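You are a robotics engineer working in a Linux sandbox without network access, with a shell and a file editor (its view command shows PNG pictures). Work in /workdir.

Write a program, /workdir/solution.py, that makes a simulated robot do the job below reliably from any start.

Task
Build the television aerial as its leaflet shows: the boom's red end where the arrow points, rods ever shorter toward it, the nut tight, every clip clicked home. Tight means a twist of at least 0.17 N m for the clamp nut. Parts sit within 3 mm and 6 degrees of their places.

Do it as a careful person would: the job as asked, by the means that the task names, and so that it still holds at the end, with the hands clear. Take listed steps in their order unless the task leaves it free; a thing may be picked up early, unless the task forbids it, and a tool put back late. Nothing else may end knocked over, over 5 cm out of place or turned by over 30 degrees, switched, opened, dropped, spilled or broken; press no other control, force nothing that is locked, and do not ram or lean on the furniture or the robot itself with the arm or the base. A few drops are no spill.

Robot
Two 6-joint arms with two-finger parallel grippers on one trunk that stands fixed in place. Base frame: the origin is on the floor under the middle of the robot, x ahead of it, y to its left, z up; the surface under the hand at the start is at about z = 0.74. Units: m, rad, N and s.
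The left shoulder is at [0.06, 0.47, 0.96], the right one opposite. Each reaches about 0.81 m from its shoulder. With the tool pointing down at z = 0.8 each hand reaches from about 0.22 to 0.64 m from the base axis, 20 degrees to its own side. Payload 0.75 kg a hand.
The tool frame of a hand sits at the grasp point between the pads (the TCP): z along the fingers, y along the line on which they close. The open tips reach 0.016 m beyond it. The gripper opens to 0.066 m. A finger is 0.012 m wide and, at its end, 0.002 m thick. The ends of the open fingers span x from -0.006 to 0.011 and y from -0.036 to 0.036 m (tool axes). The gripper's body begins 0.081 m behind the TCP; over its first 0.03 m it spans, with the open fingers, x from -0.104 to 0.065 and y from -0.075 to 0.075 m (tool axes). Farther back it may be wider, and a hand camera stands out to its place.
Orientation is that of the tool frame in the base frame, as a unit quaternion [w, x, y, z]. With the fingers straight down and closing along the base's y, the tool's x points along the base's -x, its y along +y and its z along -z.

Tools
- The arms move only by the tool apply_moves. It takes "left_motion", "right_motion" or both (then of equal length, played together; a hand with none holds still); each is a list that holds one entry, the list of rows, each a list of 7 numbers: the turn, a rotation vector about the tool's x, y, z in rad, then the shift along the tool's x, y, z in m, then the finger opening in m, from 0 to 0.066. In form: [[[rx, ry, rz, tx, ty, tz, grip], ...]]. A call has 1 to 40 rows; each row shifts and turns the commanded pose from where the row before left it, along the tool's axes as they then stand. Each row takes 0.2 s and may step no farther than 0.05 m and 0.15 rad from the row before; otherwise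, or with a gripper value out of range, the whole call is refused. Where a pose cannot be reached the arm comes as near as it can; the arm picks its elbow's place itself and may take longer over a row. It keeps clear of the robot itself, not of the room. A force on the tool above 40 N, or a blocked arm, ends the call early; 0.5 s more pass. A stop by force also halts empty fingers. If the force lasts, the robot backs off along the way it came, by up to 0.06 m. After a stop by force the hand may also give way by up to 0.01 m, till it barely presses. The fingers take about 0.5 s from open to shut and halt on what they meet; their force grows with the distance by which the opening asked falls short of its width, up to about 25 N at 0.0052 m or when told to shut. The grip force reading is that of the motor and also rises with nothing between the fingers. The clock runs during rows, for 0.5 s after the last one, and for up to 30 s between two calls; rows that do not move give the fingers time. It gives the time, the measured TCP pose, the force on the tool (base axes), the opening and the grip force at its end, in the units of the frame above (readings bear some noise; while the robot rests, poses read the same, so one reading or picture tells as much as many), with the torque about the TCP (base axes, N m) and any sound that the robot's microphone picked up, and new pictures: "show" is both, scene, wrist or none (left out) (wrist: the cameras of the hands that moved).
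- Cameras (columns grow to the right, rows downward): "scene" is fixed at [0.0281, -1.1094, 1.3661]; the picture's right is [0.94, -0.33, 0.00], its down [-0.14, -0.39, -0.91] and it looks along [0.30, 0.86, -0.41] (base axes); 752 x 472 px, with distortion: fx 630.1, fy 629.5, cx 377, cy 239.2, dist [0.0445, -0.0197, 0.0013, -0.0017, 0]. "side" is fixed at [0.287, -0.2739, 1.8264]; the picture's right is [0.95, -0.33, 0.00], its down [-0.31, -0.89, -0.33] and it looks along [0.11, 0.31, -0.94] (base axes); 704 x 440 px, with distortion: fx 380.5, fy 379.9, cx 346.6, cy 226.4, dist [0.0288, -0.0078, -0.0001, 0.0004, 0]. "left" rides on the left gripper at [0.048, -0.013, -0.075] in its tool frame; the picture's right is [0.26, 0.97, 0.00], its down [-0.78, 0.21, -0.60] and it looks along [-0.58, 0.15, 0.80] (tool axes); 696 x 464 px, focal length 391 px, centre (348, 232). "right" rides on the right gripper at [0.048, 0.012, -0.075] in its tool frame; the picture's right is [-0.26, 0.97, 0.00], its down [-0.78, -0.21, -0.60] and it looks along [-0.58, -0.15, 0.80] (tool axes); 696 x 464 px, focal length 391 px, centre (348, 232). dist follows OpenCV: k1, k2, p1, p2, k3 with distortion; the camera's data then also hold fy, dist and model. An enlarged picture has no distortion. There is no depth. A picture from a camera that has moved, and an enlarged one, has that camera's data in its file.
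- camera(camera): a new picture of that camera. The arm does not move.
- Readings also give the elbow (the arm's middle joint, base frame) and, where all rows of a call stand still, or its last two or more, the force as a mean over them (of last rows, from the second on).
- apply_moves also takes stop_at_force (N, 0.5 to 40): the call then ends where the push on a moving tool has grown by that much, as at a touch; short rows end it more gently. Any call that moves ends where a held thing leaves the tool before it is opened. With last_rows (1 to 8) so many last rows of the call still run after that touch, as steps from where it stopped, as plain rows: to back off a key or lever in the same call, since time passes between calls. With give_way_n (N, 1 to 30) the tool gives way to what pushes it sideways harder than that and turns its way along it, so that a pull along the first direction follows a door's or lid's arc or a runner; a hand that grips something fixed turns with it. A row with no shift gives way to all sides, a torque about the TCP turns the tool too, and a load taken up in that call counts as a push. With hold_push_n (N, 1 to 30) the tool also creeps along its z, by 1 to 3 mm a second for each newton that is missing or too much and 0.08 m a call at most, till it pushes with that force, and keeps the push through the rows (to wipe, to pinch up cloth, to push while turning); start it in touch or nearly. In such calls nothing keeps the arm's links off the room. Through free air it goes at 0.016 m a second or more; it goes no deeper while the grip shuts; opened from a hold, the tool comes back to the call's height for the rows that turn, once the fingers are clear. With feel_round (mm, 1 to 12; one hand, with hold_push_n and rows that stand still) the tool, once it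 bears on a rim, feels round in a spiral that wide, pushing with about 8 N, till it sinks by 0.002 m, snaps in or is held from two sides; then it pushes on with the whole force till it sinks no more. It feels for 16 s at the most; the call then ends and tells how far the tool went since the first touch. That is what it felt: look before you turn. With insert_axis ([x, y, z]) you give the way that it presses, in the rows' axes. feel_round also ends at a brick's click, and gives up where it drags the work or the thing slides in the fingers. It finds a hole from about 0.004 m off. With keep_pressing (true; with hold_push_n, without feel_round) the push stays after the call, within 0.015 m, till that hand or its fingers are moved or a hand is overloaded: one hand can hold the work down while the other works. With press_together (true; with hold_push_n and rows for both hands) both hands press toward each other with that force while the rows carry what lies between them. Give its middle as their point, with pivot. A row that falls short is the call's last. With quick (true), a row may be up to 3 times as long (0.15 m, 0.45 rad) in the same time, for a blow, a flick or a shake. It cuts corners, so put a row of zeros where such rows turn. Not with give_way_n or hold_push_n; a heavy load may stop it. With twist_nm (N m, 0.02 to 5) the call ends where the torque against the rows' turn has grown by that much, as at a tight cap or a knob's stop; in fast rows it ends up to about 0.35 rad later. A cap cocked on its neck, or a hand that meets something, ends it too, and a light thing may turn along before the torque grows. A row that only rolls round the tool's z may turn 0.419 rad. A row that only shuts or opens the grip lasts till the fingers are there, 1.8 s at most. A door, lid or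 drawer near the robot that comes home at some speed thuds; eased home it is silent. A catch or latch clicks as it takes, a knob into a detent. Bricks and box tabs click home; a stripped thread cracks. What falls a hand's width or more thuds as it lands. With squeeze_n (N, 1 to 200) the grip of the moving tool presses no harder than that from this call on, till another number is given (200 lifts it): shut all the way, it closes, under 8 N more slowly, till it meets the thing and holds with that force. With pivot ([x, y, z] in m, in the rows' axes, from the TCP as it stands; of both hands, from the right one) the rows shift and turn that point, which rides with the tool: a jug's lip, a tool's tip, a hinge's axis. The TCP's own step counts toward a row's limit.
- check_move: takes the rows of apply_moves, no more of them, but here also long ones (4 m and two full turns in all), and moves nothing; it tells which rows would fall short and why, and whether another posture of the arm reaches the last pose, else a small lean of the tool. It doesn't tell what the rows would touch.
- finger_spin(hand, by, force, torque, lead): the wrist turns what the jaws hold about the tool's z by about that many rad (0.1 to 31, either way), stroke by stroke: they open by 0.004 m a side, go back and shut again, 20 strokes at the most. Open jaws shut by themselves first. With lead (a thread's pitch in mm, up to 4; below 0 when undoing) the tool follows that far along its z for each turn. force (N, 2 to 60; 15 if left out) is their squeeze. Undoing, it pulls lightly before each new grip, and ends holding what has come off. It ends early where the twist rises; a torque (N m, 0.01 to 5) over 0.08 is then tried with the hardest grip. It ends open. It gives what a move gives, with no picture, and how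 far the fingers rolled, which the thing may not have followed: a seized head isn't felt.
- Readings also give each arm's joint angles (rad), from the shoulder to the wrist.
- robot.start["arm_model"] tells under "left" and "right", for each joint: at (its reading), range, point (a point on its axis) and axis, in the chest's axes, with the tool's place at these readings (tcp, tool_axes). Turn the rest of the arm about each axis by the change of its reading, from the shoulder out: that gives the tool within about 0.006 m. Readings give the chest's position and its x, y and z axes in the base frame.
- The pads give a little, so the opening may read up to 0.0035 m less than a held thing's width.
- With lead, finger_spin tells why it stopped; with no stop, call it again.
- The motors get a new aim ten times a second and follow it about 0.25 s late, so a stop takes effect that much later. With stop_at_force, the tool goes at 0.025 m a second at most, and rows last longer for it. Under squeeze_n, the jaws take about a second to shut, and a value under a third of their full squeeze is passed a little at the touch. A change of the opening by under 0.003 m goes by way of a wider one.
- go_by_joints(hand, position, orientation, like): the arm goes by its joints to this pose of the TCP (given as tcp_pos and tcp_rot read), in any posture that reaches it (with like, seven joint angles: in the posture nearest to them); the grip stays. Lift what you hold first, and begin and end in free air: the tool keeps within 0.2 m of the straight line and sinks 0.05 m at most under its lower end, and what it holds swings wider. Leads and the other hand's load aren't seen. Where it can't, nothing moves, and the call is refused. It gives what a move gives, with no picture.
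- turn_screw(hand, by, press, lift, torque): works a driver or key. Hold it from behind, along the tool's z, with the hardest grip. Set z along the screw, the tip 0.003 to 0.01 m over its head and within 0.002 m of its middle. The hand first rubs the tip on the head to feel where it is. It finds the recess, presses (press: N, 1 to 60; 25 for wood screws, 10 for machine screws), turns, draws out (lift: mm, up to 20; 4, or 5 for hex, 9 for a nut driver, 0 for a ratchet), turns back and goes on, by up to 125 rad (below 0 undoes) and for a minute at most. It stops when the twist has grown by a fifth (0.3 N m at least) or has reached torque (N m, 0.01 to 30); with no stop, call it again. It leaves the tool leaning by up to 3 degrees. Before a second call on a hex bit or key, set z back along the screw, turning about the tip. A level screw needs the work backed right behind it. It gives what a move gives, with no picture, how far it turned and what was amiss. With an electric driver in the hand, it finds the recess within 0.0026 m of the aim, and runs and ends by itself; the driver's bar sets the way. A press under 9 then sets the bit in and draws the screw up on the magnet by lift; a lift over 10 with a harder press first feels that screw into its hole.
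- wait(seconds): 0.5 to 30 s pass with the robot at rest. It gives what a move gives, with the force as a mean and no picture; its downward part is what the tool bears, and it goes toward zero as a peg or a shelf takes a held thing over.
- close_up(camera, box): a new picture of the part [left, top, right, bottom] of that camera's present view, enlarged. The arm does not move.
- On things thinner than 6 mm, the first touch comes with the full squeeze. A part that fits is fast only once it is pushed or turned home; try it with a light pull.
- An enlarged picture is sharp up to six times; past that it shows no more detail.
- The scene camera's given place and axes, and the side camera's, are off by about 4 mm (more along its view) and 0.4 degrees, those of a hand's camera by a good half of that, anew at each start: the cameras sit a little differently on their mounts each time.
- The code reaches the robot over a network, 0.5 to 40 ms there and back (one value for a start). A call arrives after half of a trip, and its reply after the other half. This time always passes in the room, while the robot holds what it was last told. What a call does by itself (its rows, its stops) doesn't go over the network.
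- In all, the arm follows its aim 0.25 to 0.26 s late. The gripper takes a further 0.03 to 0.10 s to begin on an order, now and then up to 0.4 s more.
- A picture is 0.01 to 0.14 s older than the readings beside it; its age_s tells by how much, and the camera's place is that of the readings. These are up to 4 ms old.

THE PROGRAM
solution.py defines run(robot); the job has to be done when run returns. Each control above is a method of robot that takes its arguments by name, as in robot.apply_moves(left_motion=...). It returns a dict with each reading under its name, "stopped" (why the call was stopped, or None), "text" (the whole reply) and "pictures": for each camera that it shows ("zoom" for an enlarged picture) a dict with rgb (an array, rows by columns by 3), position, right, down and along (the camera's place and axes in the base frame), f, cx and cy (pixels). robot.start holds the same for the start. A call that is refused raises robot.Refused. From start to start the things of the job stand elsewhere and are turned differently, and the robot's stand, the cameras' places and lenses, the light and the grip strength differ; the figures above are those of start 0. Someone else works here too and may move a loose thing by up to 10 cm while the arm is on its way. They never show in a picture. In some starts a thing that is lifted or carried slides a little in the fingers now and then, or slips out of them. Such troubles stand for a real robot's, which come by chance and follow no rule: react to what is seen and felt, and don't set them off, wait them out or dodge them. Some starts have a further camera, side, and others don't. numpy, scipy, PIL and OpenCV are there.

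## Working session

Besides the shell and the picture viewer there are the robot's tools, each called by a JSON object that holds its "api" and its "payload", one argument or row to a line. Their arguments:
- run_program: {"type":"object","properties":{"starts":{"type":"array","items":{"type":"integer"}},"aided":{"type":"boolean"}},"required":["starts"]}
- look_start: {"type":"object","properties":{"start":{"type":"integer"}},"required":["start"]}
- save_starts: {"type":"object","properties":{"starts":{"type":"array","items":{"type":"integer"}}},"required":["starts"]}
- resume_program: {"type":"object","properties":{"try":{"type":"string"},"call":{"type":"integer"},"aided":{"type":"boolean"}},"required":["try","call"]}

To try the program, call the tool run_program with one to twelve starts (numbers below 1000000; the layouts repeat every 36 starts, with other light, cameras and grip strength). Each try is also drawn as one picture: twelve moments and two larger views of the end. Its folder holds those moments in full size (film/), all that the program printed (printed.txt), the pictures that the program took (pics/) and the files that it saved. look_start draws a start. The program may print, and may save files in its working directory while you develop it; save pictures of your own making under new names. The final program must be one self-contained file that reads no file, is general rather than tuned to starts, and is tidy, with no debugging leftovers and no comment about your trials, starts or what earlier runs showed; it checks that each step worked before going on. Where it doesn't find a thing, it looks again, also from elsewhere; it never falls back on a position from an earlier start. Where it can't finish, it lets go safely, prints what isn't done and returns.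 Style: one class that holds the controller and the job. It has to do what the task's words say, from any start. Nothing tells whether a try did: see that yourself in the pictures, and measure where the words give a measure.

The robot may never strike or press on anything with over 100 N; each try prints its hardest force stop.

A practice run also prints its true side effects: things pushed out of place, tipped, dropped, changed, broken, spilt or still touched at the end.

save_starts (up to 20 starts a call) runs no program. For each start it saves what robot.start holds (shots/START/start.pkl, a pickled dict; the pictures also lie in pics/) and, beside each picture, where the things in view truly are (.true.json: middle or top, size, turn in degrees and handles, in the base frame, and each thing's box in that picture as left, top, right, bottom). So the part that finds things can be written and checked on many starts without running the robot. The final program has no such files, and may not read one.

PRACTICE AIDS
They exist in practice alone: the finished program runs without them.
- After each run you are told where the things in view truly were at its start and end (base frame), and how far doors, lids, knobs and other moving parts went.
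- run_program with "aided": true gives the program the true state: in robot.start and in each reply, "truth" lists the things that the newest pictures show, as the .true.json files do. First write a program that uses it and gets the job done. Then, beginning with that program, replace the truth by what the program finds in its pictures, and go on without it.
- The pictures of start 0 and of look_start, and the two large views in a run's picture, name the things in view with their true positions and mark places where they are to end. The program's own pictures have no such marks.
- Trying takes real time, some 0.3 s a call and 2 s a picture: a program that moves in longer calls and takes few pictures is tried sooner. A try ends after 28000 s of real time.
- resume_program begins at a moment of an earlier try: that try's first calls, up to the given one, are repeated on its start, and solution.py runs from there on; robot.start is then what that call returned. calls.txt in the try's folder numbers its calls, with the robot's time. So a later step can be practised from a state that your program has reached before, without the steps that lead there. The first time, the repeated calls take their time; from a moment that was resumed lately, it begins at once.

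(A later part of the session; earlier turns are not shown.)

```bash
cd /workdir; cat src/70_handle.py
```

```text
    # -------------------------------------------------------------- handling

    def travel(self, arm, goal, opening=None, via=(), pace=0.042, **options):
        """Goes up over everything, across, and down to the goal."""
        for other in self.arms.values():
            if other is not arm and not other.parked:
                self.park(other)
        self.cross(arm, goal, opening, via, pace, **options)

    def cross(self, arm, goal, opening=None, via=(), pace=0.042, **options):
        carried = self.family(arm.held) if arm.held else []
        points = np.vstack([np.zeros(3), *[apply(inverse(arm.tool) @ part.pose, part.shape.skin) for part in carried]])
        last = self.joints_for(arm, goal)
        tools = np.array([self.tool_pose(arm, joints) for joints in np.linspace(arm.joints, last, 9)])
        lowest = np.min([*lowest_of_hand(tools, OPEN), apply_each(tools, points)[..., 2].min(1)], 0)
        height = self.top(*carried) + (tools[:, 2, 3] - lowest).max() + 0.03
        goals = [shifted(pose, Z * max(height - pose[2, 3], 0)) for pose in (arm.tool, *via, goal)]
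        self.move(arm, *goals, goal, opening=opening, pace=pace, **options)

    def carry(self, arm, goal):
        """Carries the held part to a pose. The boom is swung round over the middle of the bench."""
        tool, via = goal @ inverse(arm.hold), []
        if arm.held.name == "boom" and abs(wrap(heading(goal @ inverse(arm.held.pose)))) > 0.6:
            via = [shifted(pose, X * (0.42 - pose[0, 3])) for pose in (arm.tool, tool)]
        self.travel(arm, tool, via=via, pace=0.03)

    def park(self, arm):
        self.cross(arm, frame([0.3, arm.side * 0.5, 1.02], DOWN))
        arm.parked = True

    def latest_view(self, arm):
        picture = self.reply["pictures"].get(arm.hand)
        return self.view_of(arm, picture) if picture else self.photograph(arm)

    def track(self, part, views, spread=0.003):
        """Measures a part anew, with all that is fitted to it, as it lies in the last of the views."""
        distance = np.linalg.norm(views[-1].camera[:3, 3] - part.pose[:3, 3])
        reach, lean = int(np.clip(2 * spread * views[-1].f / distance, 6, 24)), lean_of(part.pose)
        level = np.linalg.norm(lean) < 0.06
        weight = self.lying_weight(part, part.pose, [spread, spread, 0.002], 0.004 if level else 0.03, 0.06)
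        found = self.fit(self.whole_shape(part), nudged(part.pose, np.r_[0, 0, 0, lean * level]), views, weight,
                         self.bodies(*self.family(part)), (reach, (reach + 3) // 2, 4, 3))
        self.note('track', part, found, difference(found.seen[-1], part.pose))  #DEV
        if found.met[-1] < 0.8 * part.landmark.score * (found.shown[-1] + 8):
            part.lost = True
            raise RuntimeError(f"the {part.name} is not where it was")
        self.put(part, found.seen[-1])

    def measure_hold(self, arm, view):
        """Measures how the held part sits in the fingers: as it was gripped, unless it has plainly slid."""
        part, pad = arm.held, view.tool @ frame(arm.grip.pad)
        if arm.width < arm.grip.width - 0.005:
            raise RuntimeError(f"the {part.name} has slipped out of the fingers")

        def fit_from(pose, spread):
            weight = weight_at(weight_of([spread, 0.0004, spread], [0.01, 35 * spread, 0.01]), pad, pose)
            return self.fit(part.shape, pose, [view], weight, self.bodies(part), (12, 7, 4, 3), VIEW_SLACK / 10)

        found, slid = fit_from(view.tool @ arm.anchor, 0.0006), [fit_from(part.pose, 0.0016)]
        if max(found.score, slid[0].score) < max(part.landmark.score, 0.8 * arm.clarity):
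            self.note('poor hold', part, found, np.zeros(1))  #DEV
            slid += [fit_from(pad @ frame((x, 0, z), turn(Y * angle)) @ inverse(pad) @ part.pose, 0.0016)
                     for x in (-0.004, 0, 0.004) for z in (0, 0.004) for angle in (-0.25, 0, 0.25)]
        best = max(slid, key=lambda found: found.score)
        if best.score > 1.12 * found.score:
            self.say('   slid', part.name, found.score, best.score)  #DEV
            found, arm.anchor = best, inverse(view.tool) @ best.pose
        self.note('hold', part, found, difference(inverse(view.tool) @ found.pose, arm.hold))  #DEV
        if found.score < 0.7 * part.landmark.score:
            raise RuntimeError(f"the {part.name} is not in the fingers as it should be")
        arm.hold, arm.clarity = inverse(view.tool) @ found.pose, found.score
        self.put(part, found.pose)

    def grasp(self, part, plan):
        """Looks at a part from close by and grips it."""
        arm, grip = plan.arm, plan.grip
        self.travel(arm, part.pose @ grip.tool @ frame(-Z * HOVER), OPEN, show="wrist")
        views = [self.latest_view(arm)]
        self.track(part, views, 0.005)
        self.move(arm, part.pose @ grip.tool @ frame(-Z * 0.025), opening=plan.opening, pace=0.02, show="wrist")
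        views.append(self.latest_view(arm))
        self.track(part, views, 0.002)
        part.spoiled.append(grip)
        self.settle(arm, part.pose @ grip.tool)
        self.set_opening(arm, 0, 2)
        self.say('gripped', part.name, arm.width * 1e3, grip.width * 1e3, self.reply[arm.hand + '_finger_force'])  #DEV
        if not -0.004 < arm.width - grip.width < 0.003:
            self.release(arm, max(plan.opening, arm.width + 0.008))
            part.lost = True
            raise RuntimeError(f"the fingers did not close on the {part.name}")
        off = difference(inverse(arm.tool) @ part.pose @ grip.tool @ frame(grip.pad), frame(grip.pad))
        self.say('   off', off * 1e3)  #DEV
        arm.hold = nudged(frame(grip.pad), off * [1, 0, 1, 0, 1, 0]) @ inverse(grip.tool @ frame(grip.pad))
        arm.held, arm.grip, arm.anchor, arm.clarity = part, grip, arm.hold, 0.0
        if part.pose[2, 3] < self.table + 0.045 and part.fitting is None:
            part.source = part.pose

    def take(self, part, plan):
        arm = plan.arm
        self.grasp(part, plan)
        self.move(arm, shifted(arm.tool, 0.04 * Z), pace=0.015, show="wrist")
        self.measure_hold(arm, self.latest_view(arm))

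    def release(self, arm, opening=None, push=0):
        """Opens the fingers and draws them back. A clip is let go under a light push, lest it be pulled out."""
        opening = opening or self.best_opening(arm.tool, arm.width + 0.001, self.bodies(*self.family(arm.held)))[1]
        if push:
            self.bear(arm, arm.tool, push, rows=1)
        else:
            self.relax(arm)
        arm.held, tool = None, arm.tool
        self.set_opening(arm, opening)
        self.move(arm, tool @ frame(-Z * 0.03), pace=0.015)

    def step_back(self, arm):
        """Draws the open hand back until it has a good view of where it has been."""
        self.move(arm, arm.tool @ frame(-Z * 0.04), opening=OPEN, show="wrist")
        return self.latest_view(arm)

    def set_down(self, arm, goal, rest):
        """Carries the held part to a pose on the bench, lets go, and looks whether it has come to rest as meant."""
        part = arm.held
        self.carry(arm, shifted(goal, 0.02 * Z))
        self.move(arm, shifted(goal, 0.008 * Z) @ inverse(arm.hold), pace=0.008, show="wrist")
        self.measure_hold(arm, self.latest_view(arm))
        self.move(arm, shifted(goal, -0.0025 * Z) @ inverse(arm.hold), pace=0.004, touching=True)
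        self.put(part, shifted(rest, (part.pose - goal)[:3, 3] * [1, 1, 0]))
        resting = part.pose
        self.release(arm)
        self.put(part, resting)
        self.track(part, [self.step_back(arm)], 0.005)

    def slide(self, foot, plan):
        """Draws the foot over the bench, bearing some of its weight."""
        arm = plan.arm
        self.grasp(foot, plan)
        path = [pose @ inverse(arm.hold) for pose in glide(foot.pose, plan.goal[None])[0]]
        self.move(arm, *[shifted(tool, 0.008 * Z) for tool in path], pace=0.008)
        self.say('slid', difference(path[-1], arm.tool) * 1e3)  #DEV
        self.move(arm, nudged(path[-1], difference(path[-1], arm.tool) * [1, 1, 0, 0, 0, 1]), pace=0.004)
        self.say('slid', difference(path[-1], arm.tool) * 1e3)  #DEV
        self.leave_foot(arm)

    def leave_foot(self, arm):
        foot = arm.held
        self.release(arm)
        self.put(foot, frame([*foot.pose[:2, 3], foot.source[2, 3]], turn(Z * heading(foot.pose))))
        self.track(foot, [self.step_back(arm)], 0.005)

    # --------------------------------------------------------------- seating

    def sight(self, arm, fitting, views):
        """Looks how far the held part is from its seat, in the seat's axes."""
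        part, view = arm.held, self.latest_view(arm)
        self.measure_hold(arm, view)
        self.track(self.parts["foot"], [*views[-1:], view], 0.002 if views else 0.004)
        views.append(view)
        miss = difference(inverse(self.parts[part.base].pose @ fitting) @ part.pose, np.eye(4))
        self.say('sight', part.name, miss * 1e3)  #DEV
        return miss

    def over_seat(self, arm, fitting, height):
        """The tool pose that has the held part at a height over its seat."""
        return self.parts[arm.held.base].pose @ fitting @ frame(Z * height) @ inverse(arm.hold)

    def steer(self, arm, fitting, views):
        """Lets the held part down to hang over its seat, by sight. It only sinks, as the joints have play."""
        for height in arm.held.entry + np.array([0.01, 0.0075, 0.005]):
            self.move(arm, self.over_seat(arm, fitting, height), pace=0.008)
            miss = self.sight(arm, fitting, views)
            if np.hypot(*miss[:2]) < 0.0016 and np.linalg.norm(miss[3:]) < 0.03:
                return
        if np.hypot(*miss[:2]) > 0.005 or np.linalg.norm(miss[3:]) > 0.1:
            raise RuntimeError(f"the {arm.held.name} cannot be brought over its seat")

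    def bear(self, arm, goal, force, rows=3):
        """Aims at a pose, and beyond it by what each joint gives under a downward push on the held part."""
        joints = self.joints_for(arm, goal)
        moves = jacobian(joints)
        push = -Z * force
        give = (push @ moves[:3] + np.cross(goal[:3, :3] @ arm.hold[:3, 3], push) @ moves[3:]) / STIFFNESS
        path = [arm.joints + (joints + give - arm.joints) * (row + 1) / rows for row in range(rows)]
        self.follow({arm.hand: path}, touching=True)

    def pushes(self, part):
        """Ever harder pushes on a part, short of tipping the foot."""
        lever = np.linalg.norm((part.pose - self.parts["foot"].pose)[:2, 3])
        return np.arange(2, min(part.push, TIPPING / max(lever, MM)) + 0.5, 2)

    def insert(self, arm, fitting, views, strays):
        """Lowers the held part into its seat and presses it home; says whether it got there.

        The aim allows for how far earlier landings strayed."""
        part, depth = arm.held, max(arm.held.entry - 0.009, 0.0005)
        self.steer(arm, fitting, views)
        bias = sum(strays, np.zeros(3)) / (len(strays) + 0.7)
        self.move(arm, self.over_seat(arm, fitting @ frame(-bias), depth), pace=0.002, touching=True)
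        goal, miss = self.over_seat(arm, fitting, 0), self.sight(arm, fitting, views)
        strays.append(np.clip(miss[:3] + bias, -0.002, 0.002) * [1, 1, 0])
        has_entered = miss[2] < part.entry - 0.0025
        if np.hypot(*miss[:2]) > (0.003 if has_entered else 0.0013 if part.push else 0):
            return self.sound == "snap"
        if not part.push:
            return True
        if depth > 0.001 and has_entered:
            self.move(arm, goal, pace=0.003, touching=True)
        for force in self.pushes(part):
            if self.sound == "snap" or (force > 2 and miss[2] > part.entry - 0.0025):
                break
            self.bear(arm, goal, force)
            miss = self.sight(arm, fitting, views)
            if not part.clicks and miss[2] < 0.0015:
                break
        return self.sound == "snap" if part.clicks else np.abs(miss[:3]).max() < 0.003

    def sits_home(self, part, views):
        """Whether the views show a part in its seat."""
        self.track(self.parts["foot"], views)
        found = self.fit(part.shape, part.pose, views, weight_of(0.002, 0.03), self.bodies(part))
        miss = difference(inverse(part.pose) @ found.pose, np.eye(4))
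        self.note('check', part, found, miss)  #DEV
        return (found.score > 0.75 * part.landmark.score and np.abs(miss[:3]).max() < 0.003
                and np.hypot(*miss[3:5]) < 0.09)

    def seat(self, part, plan):
        """Takes a part to its seat, and lets go of it only when it is in. A clip that has not snapped is noted."""
        arm, base, views, strays = plan.arm, self.parts[part.base], [], []
        fitting = inverse(base.pose) @ plan.goal
        self.take(part, plan)
        self.carry(arm, shifted(plan.goal, Z * (part.entry + 0.025)))
        self.sight(arm, fitting, views)
        self.sound = None
        while not self.insert(arm, fitting, views, strays):
            if len(strays) > 1 and np.linalg.norm((base.pose @ fitting - part.pose)[:3, 3]) < 0.003:
                self.loose_place = arm.tool[:3, 3]
                self.say('rests', part.name)  #DEV
                break
            self.move(arm, self.over_seat(arm, fitting, part.entry + 0.02), pace=0.008)
            if len(strays) == TRIES:
                raise RuntimeError(f"the {part.name} does not go home")
        self.release(arm, push=2 * part.clicks)
        part.fitting = fitting
        self.put(base, base.pose)
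        if not self.sits_home(part, [self.step_back(arm)]) and not (part.clicks and self.sound == "snap"):
            part.lost = True
            raise RuntimeError(f"the {part.name} does not sit in its place")

    def clips(self):
        return [part for part in self.parts.values() if part.clicks and part.fitting is not None]

    def press_clips(self):
        """Presses the clips home, from where one was left loose, until that one has snapped.

        If none does, the likeliest is to be taken out and fitted afresh."""
        clips = sorted(self.clips(), key=lambda part: np.linalg.norm(part.pose[:3, 3] + 0.02 * Z - self.loose_place))
        for part in [clips[0], *clips]:
            plan = self.plan_in_place(part) if self.clicks < len(clips) else None
            if plan:
                self.say('press', part.name, self.clicks, len(self.clips()))  #DEV
                self.grasp(part, plan)
                goal = plan.arm.tool
                for force in self.pushes(part):
                    if self.clicks < len(clips):
                        self.bear(plan.arm, goal, force)
                self.release(plan.arm, push=2)
                self.track(self.parts["foot"], [self.step_back(plan.arm)])
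        if self.clicks < len(clips):
            clips[0].fitting = None

    # ------------------------------------------------------- turning the nut

    def roll(self, arm, angle, **options):
        """Turns the hand about its own axis; gives the torque about that."""
        path = np.linspace(arm.joints, arm.joints + np.eye(6)[5] * angle, int(angle / 0.145) + 2)
        self.follow({arm.hand: path[1:]}, touching=True, **options)
        return -np.dot(self.reply[arm.hand + "_wrist_torque"], arm.tool[:3, 2])

    def over_nut(self, arm, roll):
        """The upright tool pose that grips the nut, with the wrist rolled to this angle."""
        joints = self.joints_for(arm, self.parts["nut"].pose @ frame(Z * (0.0075 + FINGER_END), DOWN))
        return self.tool_pose(arm, np.r_[joints[:5], roll])

    def tighten(self):
        """Screws the nut down, stroke by stroke, and then tightens it in small steps."""
        nut, foot, snug = self.parts["nut"], self.parts["foot"], False
        arm = min(self.arms.values(), key=lambda arm: np.linalg.norm(arm.shoulder - nut.pose[:3, 3]))
        self.travel(arm, self.over_nut(arm, -STROKE / 2) @ frame(-Z * 0.03), 0.034, show="wrist")
        for _ in range(18):
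            self.track(foot, [self.latest_view(arm)])
            self.settle(arm, self.over_nut(arm, -STROKE / 2))
            self.set_opening(arm, 0, 2)
            if not 0.016 < arm.width < 0.024:
                raise RuntimeError("the fingers did not close on the nut")
            begun = arm.joints[5]
            self.bear(arm, arm.tool, 4 if snug else 2)
            if snug:
                torques, snug = [], False
                while not self.tight and len(torques) < 24:
                    torques.append(self.roll(arm, 0.04))
                    self.tight = np.count_nonzero(np.greater(torques, TIGHT)) >= 4
                self.say('torques', np.array(torques) * 100)  #DEV
            else:
                torque = self.roll(arm, STROKE, twist_nm=0.12)
                snug = bool(self.reply["stopped"]) or torque > 0.15
                self.say('stroke', arm.joints[5] - begun, torque, snug, arm.width * 1e3)  #DEV
            height = max(nut.fitting[2, 3] - PITCH * (arm.joints[5] - begun) / (2 * np.pi), nut.seat[2, 3] - THREAD)
            nut.fitting = frame(Z * height)
            self.relax(arm)
            self.set_opening(arm, 0.034)
            if self.tight:
                self.move(arm, arm.tool @ frame(-Z * 0.03), pace=0.015)
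                nut.fitting = shifted(nut.seat, -THREAD * Z)
                nut.lost = not self.sits_home(nut, [self.step_back(arm)])
                return
            self.move(arm, self.over_nut(arm, -STROKE / 2) @ frame(-Z * 0.004), show="wrist")
        raise RuntimeError("the nut does not get tight")
```

```bash
cd /workdir; cat src/80_job.py; cat src/30_class.py; cat exp/devbase.py exp/full.py
```

```text
    # --------------------------------------------------------------- the job

    def let_go(self):
        """Puts back whatever is still held, and opens the hands."""
        for arm in self.arms.values():
            part = arm.held
            if part and arm.width < arm.grip.width - 0.005:
                arm.held, part.lost = None, True
            elif part and part.base is None:
                self.leave_foot(arm)
            elif part and part.fitting is not None:
                self.release(arm, push=2)
            elif part:
                self.carry(arm, shifted(part.source, 0.02 * Z))
                self.move(arm, shifted(part.source, -0.001 * Z) @ inverse(arm.hold), pace=0.004, touching=True)
                self.release(arm)
                self.put(part, part.source)
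                self.track(part, [self.step_back(arm)], 0.005)
            if arm.opening < 0.001:
                self.release(arm, arm.width + 0.02)

    def shift(self, part, plan):
        """Moves a part to another place on the bench."""
        self.say('shift', part.name, plan.arm.hand, plan.cost, plan.goal[:3, 3] * 1e3, heading(plan.goal) * 57.3)  #DEV
        if part.base is None:
            self.slide(part, plan)
        else:
            self.take(part, plan)
            self.set_down(plan.arm, plan.goal, plan.rest)
        part.spoiled.clear()
        part.shifts += 1

    def install(self, part):
        """Takes a part to its seat, or one step toward it."""
        if part.pose is None:
            self.search(part)
        mover, plan = self.route(part)
        if plan.rest is None:
            self.say('seat', part.name, plan.arm.hand, plan.cost, (plan.goal @ plan.grip.tool)[:3, 2] * 100)  #DEV
            self.seat(part, plan)
        else:
            self.shift(mover, plan)

    def undone(self):
        """What is left to do, in the order of the leaflet: for each item, its words and the means to it."""
        items = [("putting the foot in place", self.set_foot)] * (not self.sited)
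        items += [("pressing home a loose clip", self.press_clips)] * (self.clicks < len(self.clips()))
        for part in self.parts.values():
            if part.base and (part.fitting is None or part.lost):
                items.append((f"fitting the {part.name}", partial(self.install, part)))
            if part.name == "nut" and not self.tight:
                items.append(("tightening the nut", self.tighten))
        return items

    def set_foot(self):
        """One step toward having the foot at a clear site."""
        step = self.foot_step()
        self.sited = step is None
        if step:
            self.shift(*step)

    def advance(self):
        """Puts right what the last step left amiss, and takes the next one."""
        self.let_go()
        for part in self.parts.values():
            if part.lost:
                self.search(part)
        self.clicks = min(self.clicks, len(self.clips()))
        for _, step in self.undone()[:1]:
            step()

    def attempt(self, step, tries):
        """Tries a step until it goes through without trouble; says whether it did."""
        for _ in range(tries):
            try:
                step()
                self.save()  #DEV
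                return True
            except (RuntimeError, self.robot.Refused) as trouble:
                print("Trouble:", trouble)
                self.say('TROUBLE', trouble)  #DEV
                self.save()  #DEV
        return False

    def withdraw(self):
        self.let_go()
        for arm in self.arms.values():
            self.park(arm)

    def build(self):
        """Does the whole job, and says what could not be done."""
        if self.attempt(self.look_over, 2):
            while self.undone() and self.reply["time_s"] < TIME_ALLOWED:
                if not self.attempt(self.advance, TRIES):
                    break
        self.attempt(self.withdraw, 3)
        undone = [words for words, _ in self.undone()]
        print("Not done: " + ", ".join(undone) if undone else "The aerial is built.")


class AerialBuilder:
    """The controller of both arms, and the job."""

    def __init__(self, robot):
        self.robot = robot
        self.sited, self.tight = False, False
        # The last sound of a clip, where the last one came loose, and how many have snapped in and stayed.
        self.sound, self.loose_place, self.clicks = None, np.zeros(3), 0
        self.arms = {}
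        start = robot.start
        for hand in HANDS:
            w, *xyz = start[hand + "_tcp_rot"]
            tool = frame(start[hand + "_tcp_pos"], Rotation.from_quat([*xyz, w]).as_matrix())
            picture = start["pictures"].get(hand) or robot.camera(camera=hand)["pictures"][hand]
            axes = np.array([picture["right"], picture["down"], picture["along"]]).T
            camera = frame(picture["position"], Rotation.from_matrix(axes).as_matrix())
            shoulder = np.add(start["chest position"], start["arm_model"][hand]["point"][1])
            self.arms[hand] = Record(
                hand=hand, side=np.sign(shoulder[1]), shoulder=shoulder,
                mount=inverse(tool) @ camera, calibration=np.zeros(len(CALIBRATION_SPREAD)),
                slack=np.zeros(6), opening=OPEN, held=None, parked=False, cast=np.ones(3))
        self.parts, self.fixtures = make_parts(), make_fixtures()
        self.table, self.station = TABLE, 0.0
        self.read(start)
import fcntl, gc, ctypes, resource, pickle, time, os, traceback
np.set_printoptions(precision=1, suppress=True, linewidth=220)
MUTABLE = ('pose', 'fitting', 'source', 'lost', 'shifts', 'spoiled', 'mirages')
MAXT, MAXREAL = 6, 3600
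class Enough(Exception): pass
class Dev(AerialBuilder):
    def __init__(self, robot, state=None):
        self.logf = open('log.txt', 'w'); self.nview = 0; self.t0 = time.time(); self.truth = {}; self.nfit = 0; self.restored = state is not None
        for d in ('views', 'fits', 'states'): os.makedirs(d, exist_ok=True)
        if state is None: return super().__init__(robot)
        self.robot = robot; self.sited, self.sound, self.loose_place, self.clicks = False, None, np.zeros(3), 0; self.parts = make_parts()
        S = pickle.load(open(state, 'rb')); self.fixtures = make_fixtures()
        for n, d in S.pop('parts').items(): vars(self.parts[n]).update(d)
        for n, p in S.pop('fixtures').items(): self.fixtures[n].pose = p
        S.setdefault('loose_place', S.pop('pop_place', np.zeros(3))); vars(self).update(S)
        for a in self.arms.values(): a.held = self.parts[a.held] if a.held else None
        self.read(robot.start)
    def calibrate(self, views):
        self.lock = open('/tmp/aerial_lock%d' % (os.getpid() // 3 % 2), 'a'); fcntl.flock(self.lock, fcntl.LOCK_EX)
        super().calibrate(views)
    def look_over(self):
        if not self.restored:
            try: super().look_over()
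            finally: self.found = None; gc.collect(); ctypes.CDLL('libc.so.6').malloc_trim(0); self.lock.close()
            self.say('MISSING', [n for n, p in self.parts.items() if p.pose is None])
    def save(self, tag=''):
        S = {k: getattr(self, k) for k in ('table', 'station', 'tight', 'sited', 'sound', 'loose_place', 'clicks')}
        S['arms'] = {h: Record(**{**vars(a), 'held': a.held.name if a.held else None}) for h, a in self.arms.items()}
        S['parts'] = {n: {k: getattr(p, k) for k in MUTABLE} for n, p in self.parts.items()}
        S['fixtures'] = {n: f.pose for n, f in self.fixtures.items()}
        pickle.dump(S, open('states/%d.pkl' % self.robot._n, 'wb')); pickle.dump(S, open('state.pkl', 'wb')); self.say('SAVED', tag, 'real', int(time.time() - self.t0), 'cpu', int(time.process_time()), 'MB', resource.getrusage(0).ru_maxrss // 1024)
    def seat(self, part, plan):
        super().seat(part, plan); self.say('DONE', part.name)
    troubles = 0
    def say(self, *a):
        self.say0(*a)
        if a[0] == 'TROUBLE': self.troubles += 1
        if a[0] == 'SAVED' and a[1] != 'end' and (self.troubles >= MAXT or time.time() - self.t0 > MAXREAL): raise Enough()
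    def say0(self, *a):
        print('[%s c%d]' % (self.reply.get('time_s'), self.robot._n), *[('%.3g' % x if isinstance(x, float) else x) for x in a], file=self.logf, flush=True)
    def fit(self, shape, pose, views, weight, around=(), reaches=(9, 5, 3), slack=VIEW_SLACK):
        found = super().fit(shape, pose, views, weight, around, reaches, slack)
        found.last = (pose, [getattr(v, 'n', -1) for v in views], weight, reaches, slack)
        return found
    def note(self, what, part, found, step):
        pickle.dump((what, part.name, {n: (p.pose, p.fitting) for n, p in self.parts.items()}, found.last, found), open('fits/%d.pkl' % self.nfit, 'wb'))
        self.say(' f%d' % self.nfit, what, part.name, 'v', found.last[1][-2:], '%.2f of %d' % (found.met[-1] / (found.shown[-1] + 8) if what != 'find' else found.score, found.shown[-1]), step * 1e3); self.nfit += 1
    def read(self, reply):
        super().read(reply)
        with open('readings.txt', 'a') as f:
            for h, a in self.arms.items():
                if not a.parked: print('c%d' % self.robot._n, reply['time_s'], h[0], a.tool[:3, 3] * 1e3, 'F', np.array(reply[h + '_ft_force']), 'T', np.array(reply[h + '_wrist_torque']) * 100, 'q', np.degrees(a.joints), 'w %.1f %.0f' % (a.width * 1e3, reply[h + '_finger_force']), file=f)
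        for t in reply.get('truth', []): self.truth[t['name']] = t
        extra = [l for l in reply['text'].split('\n') if not l.startswith(('left_', 'right_', 'time_s', 'chest', 'stops so far')) and 'joints allow' not in l]
        if extra or reply['stopped']: self.say('   ROBOT', extra or reply['stopped'])
    def view_of(self, arm, picture):
        v = super().view_of(arm, picture); v.n = self.nview; self.nview += 1
        cv2.imwrite('views/%03d.png' % v.n, v.rgb[..., ::-1], [cv2.IMWRITE_PNG_COMPRESSION, 1])
        pickle.dump(dict(hand=arm.hand, joints=v.joints, width=v.width, f=v.f, centre=v.centre, call=self.robot._n), open('views/%03d.pkl' % v.n, 'wb'))
        return v
def at(x, y, z, d): return frame([x, y, z], turn(Z * np.radians(d)))
def whole(robot, state=None):
    B = Dev(robot, state)
    try: B.build()
    except Enough: print('ABORT')
    except Exception: B.say(traceback.format_exc()); print('CRASH')
    B.save('end'); print('troubles', B.troubles)
def run(robot): whole(robot)
```

```bash
cd /workdir; cat src/60_plan.py src/65_foot.py
```

```text
    # ------------------------------------------------- what is where, and room

    def put(self, part, pose):
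        """Notes where a part is, and with it all that is fitted to it."""
        part.pose = pose
        for other in self.parts.values():
            if other.base == part.name and other.fitting is not None:
                self.put(other, pose @ other.fitting)

    def family(self, part):
        """A part and all that is fitted to it."""
        return [part] + [member for other in self.parts.values()
                         if other.base == part.name and other.fitting is not None for member in self.family(other)]

    def whole_shape(self, part):
        family = self.family(part)
        if len(family) == 1:
            return part.shape
        return shape_of(*[moved(piece, inverse(part.pose) @ member.pose) for member in family for piece in member.pieces])

    def bodies(self, *without):
        """The shape and pose of each thing that has been found, but for these. The fixtures may be grazed."""
        names = [part.name for part in without]
        return [(thing.shape, shifted(thing.pose, -Z * GRAZE * (thing.name in self.fixtures)))
                for thing in (*self.parts.values(), *self.fixtures.values())
                if thing.pose is not None and thing.name not in names]

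    def top(self, *without):
        """The height of the highest thing on the bench, but for these."""
        return max([self.table + 0.09] + [apply(pose, shape.skin)[:, 2].max() for shape, pose in self.bodies(*without)])

    def relief(self, bodies):
        """The height of these bodies over each cell of the bench."""
        heights = np.zeros(BENCH.shape[:2], np.float32)
        solids = [apply(pose, corners) for shape, pose in bodies for corners in shape.corners]
        for corners in sorted(solids, key=lambda corners: corners[:, 2].max()):
            outline = cv2.convexHull(np.int32(np.column_stack(cells_of(corners)[::-1])))
            cv2.fillConvexPoly(heights, outline, max(corners[:, 2].max() - self.table, MM))
        return heights

    def floors(self, points, margin):
        """The least and the greatest height of the floor within a margin of each point."""
        floor = self.relief([(fixture.shape, fixture.pose) for fixture in self.fixtures.values()])
        return -widened(-floor, margin)[cells_of(points)], widened(floor, margin)[cells_of(points)]

    def home(self, part, site):
        """The pose of a part in the finished aerial, with the foot at a site."""
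        if part.base is None:
            return site
        return self.home(self.parts[part.base], site) @ (part.seat if part.fitting is None else part.fitting)

    def seats(self, part, site):
        """All the poses at which a part is home."""
        return np.array([self.home(part, site) @ frame(axes=turn(Z * angle)) for angle in part.turns])

    def hand_gap(self, tool, opening, bodies):
        """The least distance of the hand from these bodies, up to a limit."""
        hand, gap = [*self.fingers(tool, opening), (PALM, tool)], 0.012
        for shape, pose in hand:
            for body in bodies:
                apart = np.linalg.norm(apply(pose, shape.centre) - apply(body[1], body[0].centre))
                if apart < shape.radius + body[0].radius:
                    gap = gap_between((shape, pose), body, gap)
        return gap

    def way_in(self, tool, opening, bodies):
        """The least distance of the hand from these bodies and from the bench, as it comes in to a pose."""
        fingers, palm = lowest_of_hand(tool, opening)
        gap = min(fingers + GRAZE - self.table, palm - self.table)
        for back, width in ((0, opening), (0.012, opening), (0.03, opening), (HOVER, OPEN)):
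            if gap > 0:
                gap = min(gap, self.hand_gap(tool @ frame(-Z * back), width, bodies))
        return gap

    # -------------------------------------------------------------- planning

    def strain(self, poses, grips):
        """How awkward it is to hold a part at each pose with each grip; infinite where that cannot be done."""
        arms, tools = list(self.arms.values()), poses[..., None, :, :] @ grips.tool
        positions = tools[..., :3, 3] - np.array([arm.shoulder for arm in arms])[grips.hand]
        spare = REACH - np.linalg.norm(positions - tools[..., :3, 2] * WRIST + 0.03 * Z, axis=-1)
        lean, costs = np.pi - tilt(tools), np.full(tools.shape[:-2], np.inf)
        chosen = np.nonzero((spare > 0.008) & (lean < 1.25))
        if len(chosen[0]):
            zeros = np.array([arm.calibration[:6] for arm in arms])[grips.hand[chosen[-1]]]
            joints = wrap(solve_joints(positions[chosen], tools[chosen][:, :3, :3]) - zeros)
            room = np.minimum(joints - JOINT_LOW, JOINT_HIGH - joints).min(1)
            fingers, palm = lowest_of_hand(tools[chosen], grips.width[chosen[-1]] + 0.006)
            cost = (lean[chosen] / 0.45) ** 2 + 2 * np.exp(-spare[chosen] / 0.02) + 3 * np.exp(-np.abs(room) / 0.07)
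            costs[chosen] = np.where((room > 0.04) & (np.minimum(fingers + GRAZE, palm) > self.table), cost, np.inf)
        return costs

    @staticmethod
    def cheap_grips(grips, costs, count=None):
        """The cheapest of these grips that have a finite cost, with that cost."""
        order = np.argsort(costs)[:count]
        return pick(Record(**{**vars(grips), "cost": costs}), order[np.isfinite(costs[order])])

    def pickups(self, part):
        """The grips with which the arms can reach a part where it is. Those that have failed cost more."""
        grips = part.grips
        costs = grips.cost + self.strain(part.pose, grips)
        for grip in part.spoiled:
            costs += 1.5 * (grips.hand == grip.hand) * (np.abs(grips.tool - grip.tool).max((1, 2)) < 0.3)
        return self.cheap_grips(grips, costs)

    @staticmethod
    def crowding(gap):
        return 3 * np.exp(-gap / 0.002) if gap > 0 else np.inf

    def best_opening(self, tool, width, others):
        """What the lack of room costs the hand around a thing of this width, and the opening that suits best."""
        return min((self.crowding(self.way_in(tool, width + spare, others)) + cost, width + spare)
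                   for spare, cost in ((0.018, 0), (0.012, 0.3), (0.007, 1)))

    def approach(self, part, grip, others):
        """What the lack of room costs when a part is gripped where it is, and the best opening to come in with."""
        tool, own = part.pose @ grip.tool, [(member.shape, member.pose) for member in self.family(part)]
        if min(self.hand_gap(tool, grip.width + 0.004, own),
               self.hand_gap(tool, grip.width - 0.002, others) + 0.001) < 0:
            return np.inf, OPEN
        cost, opening = self.best_opening(tool, grip.width, others)
        gap = self.hand_gap(tool, OPEN, [(SURROUNDINGS, frame([0, self.station, self.table]))])
        return cost + 300 * max(0.01 - gap, 0), opening

    def cheapest(self, part, grips, goals, costs, further=None):
        """The best grip and goal for which the hand is clear at both ends, given their other costs, if any.

        What a goal costs beyond that may be told by a function of its number."""
        others, best, openings, beyond = self.bodies(*self.family(part)), None, {}, set()
        for count in range(300 if costs.size else 0):
            row, column = np.unravel_index(costs.argmin(), costs.shape)
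            if costs[row, column] + 0.3 + 0.02 * count + 0.05 * len(beyond) ** 2 >= (best.cost if best else np.inf):
                break
            grip = pick(grips, column)
            if column not in openings:
                cost, openings[column] = self.approach(part, grip, others)
                costs[:, column] += cost
                continue
            cost = self.crowding(self.way_in(goals[row] @ grip.tool, grip.width + 0.006, others))
            if further and row not in beyond and cost < np.inf:
                beyond.add(row)
                more = further(row)
                costs[np.linalg.norm(goals[:, :3, 3] - goals[row, :3, 3], axis=1) < 0.03] += 0.2 * np.clip(more, 0, 10)
                costs[row] += more
            cost, costs[row, column] = cost + costs[row, column], np.inf
            if cost < (best.cost if best else np.inf):
                best = Record(cost=cost, arm=self.arms[HANDS[grip.hand]], grip=grip, opening=openings[column],
                              goal=goals[row], rest=None, number=row)
        return best

    def plan(self, part, seats):
        """The best way to take a part straight to one of its seats, if any."""
        grips = self.pickups(part)
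        grips = pick(grips, grips.seats)
        return self.cheapest(part, grips, seats, grips.cost + 2 * self.strain(seats, grips))

    def plan_in_place(self, part):
        """The best way to grip a part where it is, if any."""
        grips = self.pickups(part)
        return self.cheapest(part, grips, part.pose[None], grips.cost[None].copy())

    @staticmethod
    def standing(part, axes, tip=np.zeros(3)):
        """The pose of a part that stands at the origin with these axes, or is tipped from there over an edge."""
        points = part.shape.skin @ axes.T
        edge = points[(points @ turn(tip)[2]).argmin()]
        return frame(edge * [1, 1, 0] - turn(tip) @ edge, turn(tip) @ axes)

    def places(self, part, rest, keep_out):
        """Free spots with a level floor for a part at rest, and a cost for how hemmed in each is."""
        points = apply(rest, part.shape.skin[::len(part.shape.skin) // 150 + 1])
        if part.name == "boom":
            spots = self.fixtures["cradle"].pose @ spread_over([0], np.arange(-3, 4) * 0.025, (-np.pi / 2, np.pi / 2))
            spots[:, 2, 3] += FLOORS[-1]
        else:
            spots = self.fixtures["cradle"].pose @ spread_over(
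                np.arange(-3, 14) * 0.025, np.arange(-18, 19) * 0.025, np.radians(np.arange(0, 360, 30)))
            (low, high), base = self.floors(apply_each(spots, points), 0.01), points[:, 2] < 0.003
            level = high[:, base].max(1)
            spots[:, 2, 3] += level
            spots = spots[(low[:, base].min(1) > level - MM) & ((high - points[:, 2]).max(1) < level + MM)]
        taken = self.relief(self.bodies(*self.family(part), *self.fixtures.values()))
        if keep_out:
            taken, spots = taken + keep_out.floor, spots[~keep_out.air[cells_of(spots[:, :3, 3])]]
        taken += (BENCH[..., 0] < 0.25) | (BENCH[..., 0] > 0.635) | (np.abs(BENCH[..., 1] - self.station) > 0.46)
        room = cv2.distanceTransform(np.uint8(taken == 0), cv2.DIST_L2, 5) * CELL
        gaps = room[cells_of(apply_each(spots, points))].min(1)
        spots, gaps = spots[gaps > 0.008], gaps[gaps > 0.008]
        return spots, 2 * np.exp(-gaps / 0.012) + 2 * np.exp(-room[cells_of(spots[:, :3, 3])] / 0.025)

    def prospects(self, part, poses, seats, bodies):
        """A hopeful guess at what it costs to bring a part from each of these poses to its seat."""
        grips = pick(part.grips, part.grips.seats)
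        costs = grips.cost + 2 * self.strain(seats, grips)
        for column in np.argsort(costs.min(0))[:80]:
            tool, width = seats[costs[:, column].argmin()] @ grips.tool[column], grips.width[column]
            costs[:, column] += self.crowding(self.way_in(tool, width + 0.006, bodies)) - 100
        grips = self.cheap_grips(grips, np.where(costs.min(0) < 0, costs.min(0) + 100, np.inf), 24)
        direct = (grips.cost + self.strain(poses, grips)).min(1, initial=np.inf)
        return np.minimum(direct, self.detour(poses, seats))

    @staticmethod
    def detour(poses, seats):
        """A guess at the cost of a part that will have to be set down once more on its way."""
        return 22 + 10 * tilt(poses) + 30 * np.linalg.norm(poses[..., :2, 3] - seats[0, :2, 3], axis=-1)

    def outlook(self, part, seats, supposed):
        """What it would cost to bring a part to its seat, if the parts were at the poses supposed."""
        actual = {name: self.parts[name].pose for name in supposed}
        for name, pose in supposed.items():
            self.parts[name].pose = pose
        plan, cost = self.plan(part, seats), self.detour(part.pose, seats)
        if not plan:
            in_place = self.plan_in_place(part)
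            cost += in_place.cost if in_place else np.inf
        for name, pose in actual.items():
            self.parts[name].pose = pose
        return min(plan.cost, cost) if plan else cost

    def stage(self, part, seats, keep_out=None):
        """The best way to set a part down where it can be taken to its seat from, if any.

        It can be kept out of cells on the floor and in the air, and be placed with a view to the future."""
        grips, plans = self.pickups(part), []
        lying = turn(lean_of(part.pose)) @ part.pose[:3, :3]
        future = keep_out.future if keep_out else {}
        others = [] if keep_out else self.bodies(*self.family(part))

        def further(row):
            return self.outlook(part, seats, {**future, part.name: rests[row]}) - hopes[row]

        for axes in (np.eye(3), lying)[:1 + (lying[2, 2] < 0.5)]:
            rest = self.standing(part, axes)
            spots, crowded = self.places(part, rest, keep_out)
            if not len(spots):
                continue
            rests = spots @ rest
            hopes = self.prospects(part, rests, seats, others)
            for tip in [np.zeros(3), *(part.tips if axes[2, 2] > lying[2, 2] + 0.5 else ())]:
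                held = self.standing(part, axes, tip)
                lean = np.pi - tilt(held @ grips.tool)
                fingers, palm = lowest_of_hand(held @ grips.tool, grips.width + 0.006)
                usable = (lean < 1.25) & (np.minimum(fingers + GRAZE, palm) > self.table - spots[:, 2, 3].max())
                some = pick(grips, np.argsort(np.where(usable, grips.cost + (lean / 0.45) ** 2, np.inf))[:min(usable.sum(), 60)])
                costs = some.cost + self.strain(spots @ held, some) + (hopes + crowded + 50 * tip @ tip)[:, None]
                if costs.min(initial=np.inf) < min([plan.cost for plan in plans], default=np.inf):
                    plan = self.cheapest(part, some, spots @ held, costs, further)
                    if plan:
                        plan.rest = rests[plan.number]
                        plans.append(plan)
        return min(plans, key=lambda plan: plan.cost, default=None)

    def level(self, part):
        """Makes a part's height agree with the floor that it lies on."""
        points = apply(part.pose, part.shape.skin)
        most, least = (points[:, 2] - self.table - self.floors(points, 0.004)).min(1)
        excess = np.clip(0, least, most)
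        self.put(part, shifted(part.pose, -Z * excess * (abs(excess) < 0.009)))

    def make_room(self, part):
        """A loose part that hems this one in, and the plan that moves it away."""
        site, around = self.parts["foot"].pose, widened(self.relief([(part.shape, part.pose)]), 0.05)
        gaps = {other.name: gap_between((part.shape, part.pose), (other.shape, other.pose), 0.05)
                for other in self.loose_parts() if other is not part}
        for other in (self.parts[name] for name in sorted(gaps, key=gaps.get) if gaps[name] < 0.05):
            self.level(other)
            plan = self.stage(other, self.seats(other, site), self.keep_out(other, site, around))
            if plan:
                return other, plan
        part.lost = True
        raise RuntimeError(f"no arm can get at the {part.name}")

    def route(self, part):
        """The next step toward a part's seat, as the part to move and its plan.

        It goes straight there if that is easy enough, else to a better place on the bench."""
        self.level(part)
        seats = self.seats(part, self.parts["foot"].pose)
        direct = self.plan(part, seats)
        if direct and direct.cost < 12 + 4 * part.shifts:
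            return part, direct
        staged = self.stage(part, seats)
        if direct and not (staged and staged.cost + 6 < direct.cost):
            return part, direct
        return (part, staged) if staged else self.make_room(part)

    # ------------------------------------------------------- placing the foot

    def foot_gaps(self, poses, thing):
        """How far the foot's plate is from a thing, at each of these level poses."""
        points = apply(thing.pose, thing.shape.skin[::len(thing.shape.skin) // 200 + 1])
        places = poses[..., 0, 3] + 1j * poses[..., 1, 3]
        local = np.complex64(points[:, 0] + 1j * points[:, 1] - places[..., None])
        local *= np.exp(-1j * heading(poses))[..., None]
        length, width, _ = self.parts["foot"].shape.high
        return np.maximum(np.abs(local.real) - length, np.abs(local.imag) - width).min(-1)

    def in_the_way(self, paths, thing, margin):
        """Whether the foot closes in on a thing along each of these paths."""
        gaps = self.foot_gaps(paths, thing)
        return gaps.min(-1) < np.minimum(margin, gaps[..., 0] - 0.002)

    def site_costs(self, poses, margin):
        """How poor a site to build at each pose of the foot is.

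        The arrow points left, and the foot is as far left as the right hand still gets over knob and nut."""
        spans = np.linalg.norm((poses @ self.parts["knob"].seat)[:, :2, 3] - self.arms["right"].shoulder[:2], axis=1)
        costs = ((np.maximum(spans - 0.55, 0) / 0.015) ** 2 + (wrap(heading(poses) - 1.53) / 0.15) ** 2
                 - 30 * poses[:, 1, 3] + 20 * poses[:, 0, 3])
        for fixture in self.fixtures.values():
            costs += 1000 * np.maximum(margin - self.foot_gaps(poses, fixture), 0)
        return costs

    def sites(self):
        """The good sites to build at, the best first, and their costs."""
        poses = spread_over(np.arange(0.39, 0.54, 0.005), np.arange(-0.16, 0.02, 0.01), np.radians((80, 85, 90, 95)))
        poses[:, 2, 3] = self.table
        costs = self.site_costs(poses, 0.014)
        order = np.argsort(costs)[:(costs < costs.min() + 1.2).sum()]
        return poses[order], costs[order]

    def next_leg(self, sites, site_costs, stuck):
        """The best slide of the foot to one of the sites, or to where that is easier from, if any."""
        foot = self.parts["foot"]
        goals = spread_over(np.arange(0.42, 0.57, 0.02), np.arange(-0.15, 0.16, 0.03) + self.station / 2,
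                            [*np.radians(np.arange(0, 360, 15)), heading(foot.pose)])
        yaws = np.abs(wrap(heading(goals) - heading(sites[0])))
        spun = np.stack([goals @ frame(axes=turn(Z * angle)) for angle in np.radians(range(0, 180, 30))], 1)
        hemmed = np.any([self.foot_gaps(spun, fixture).min(1) < 0.008 for fixture in self.fixtures.values()], 0)
        distances = np.linalg.norm(goals[:, :2, 3] - sites[0, :2, 3], axis=1)
        costs = np.r_[site_costs - site_costs[0], 14 + 8 * yaws + 40 * distances + 10 * hemmed * (yaws > 0.3)]
        goals = np.concatenate([sites, goals])
        goals[:, 2, 3] = foot.pose[2, 3]
        for thing in (*self.fixtures.values(), *stuck):
            clear = ~self.in_the_way(glide(foot.pose, goals), thing, 0.008)
            goals, costs = goals[clear], costs[clear]
        paths = glide(foot.pose, goals)
        costs[np.abs(goals - foot.pose).max((1, 2)) < 0.03] += 10
        for part in self.loose_parts():
            costs += 2 * self.in_the_way(paths, part, 0.01)
        grips = self.pickups(foot)
        return self.cheapest(foot, grips, goals, grips.cost + self.strain(paths[:, 1:], grips).max(1) + costs[:, None])

    def loose_parts(self):
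        """The parts that lie on the bench, the largest first."""
        parts = [part for part in self.parts.values() if part.base and part.pose is not None and part.fitting is None]
        return sorted(parts, key=lambda part: -part.shape.radius)

    def keep_out(self, part, site, swept):
        """Where a part should not lie: in the foot's way, or under what will have been built when its turn comes."""
        earlier = list(self.parts.values())[:list(self.parts).index(part.name)]
        future = {other.name: self.home(other, site) for other in earlier}
        built = self.relief([(other.shape, future[other.name]) for other in earlier])
        return Record(floor=widened(swept, 0.008), air=widened(built, 0.035) > 0, overhung=widened(built, 0.025) > 0,
                      future=future)

    def foot_step(self):
        """The next step in bringing the foot to a site and clearing that: a part and its plan, or none when done."""
        foot, (sites, costs), stuck = self.parts["foot"], self.sites(), []
        there = self.site_costs(foot.pose[None], 0.0)[0] < costs[0] + 2.5
        while True:
            leg = None if there else self.next_leg(sites, costs, stuck)
            if not (leg or there):
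                raise RuntimeError("the foot cannot be drawn to where the arms can build on it")
            path = glide(foot.pose, (leg.goal if leg else foot.pose)[None])[0]
            site = path[-1] if self.site_costs(path[-1:], 0.0)[0] < costs[0] + 2.5 else sites[0]
            swept = self.relief([(foot.shape, pose) for pose in (*path, *glide(path[-1], site[None])[0])])
            for part in self.loose_parts():
                blocks, keep_out = leg and self.in_the_way(path, part, 0.01), self.keep_out(part, site, swept)
                needs_cradle = part.name == "boom" and tilt(part.pose) > 0.8
                if blocks or needs_cradle or keep_out.overhung[cells_of(part.pose[:3, 3])]:
                    self.level(part)
                    plan = part.shifts < 2 + 2 * bool(blocks) and self.stage(part, self.seats(part, site), keep_out)
                    if plan:
                        return part, plan
                    if blocks:
                        stuck.append(part)
                        break
            else:
                return (foot, leg) if leg else None
```

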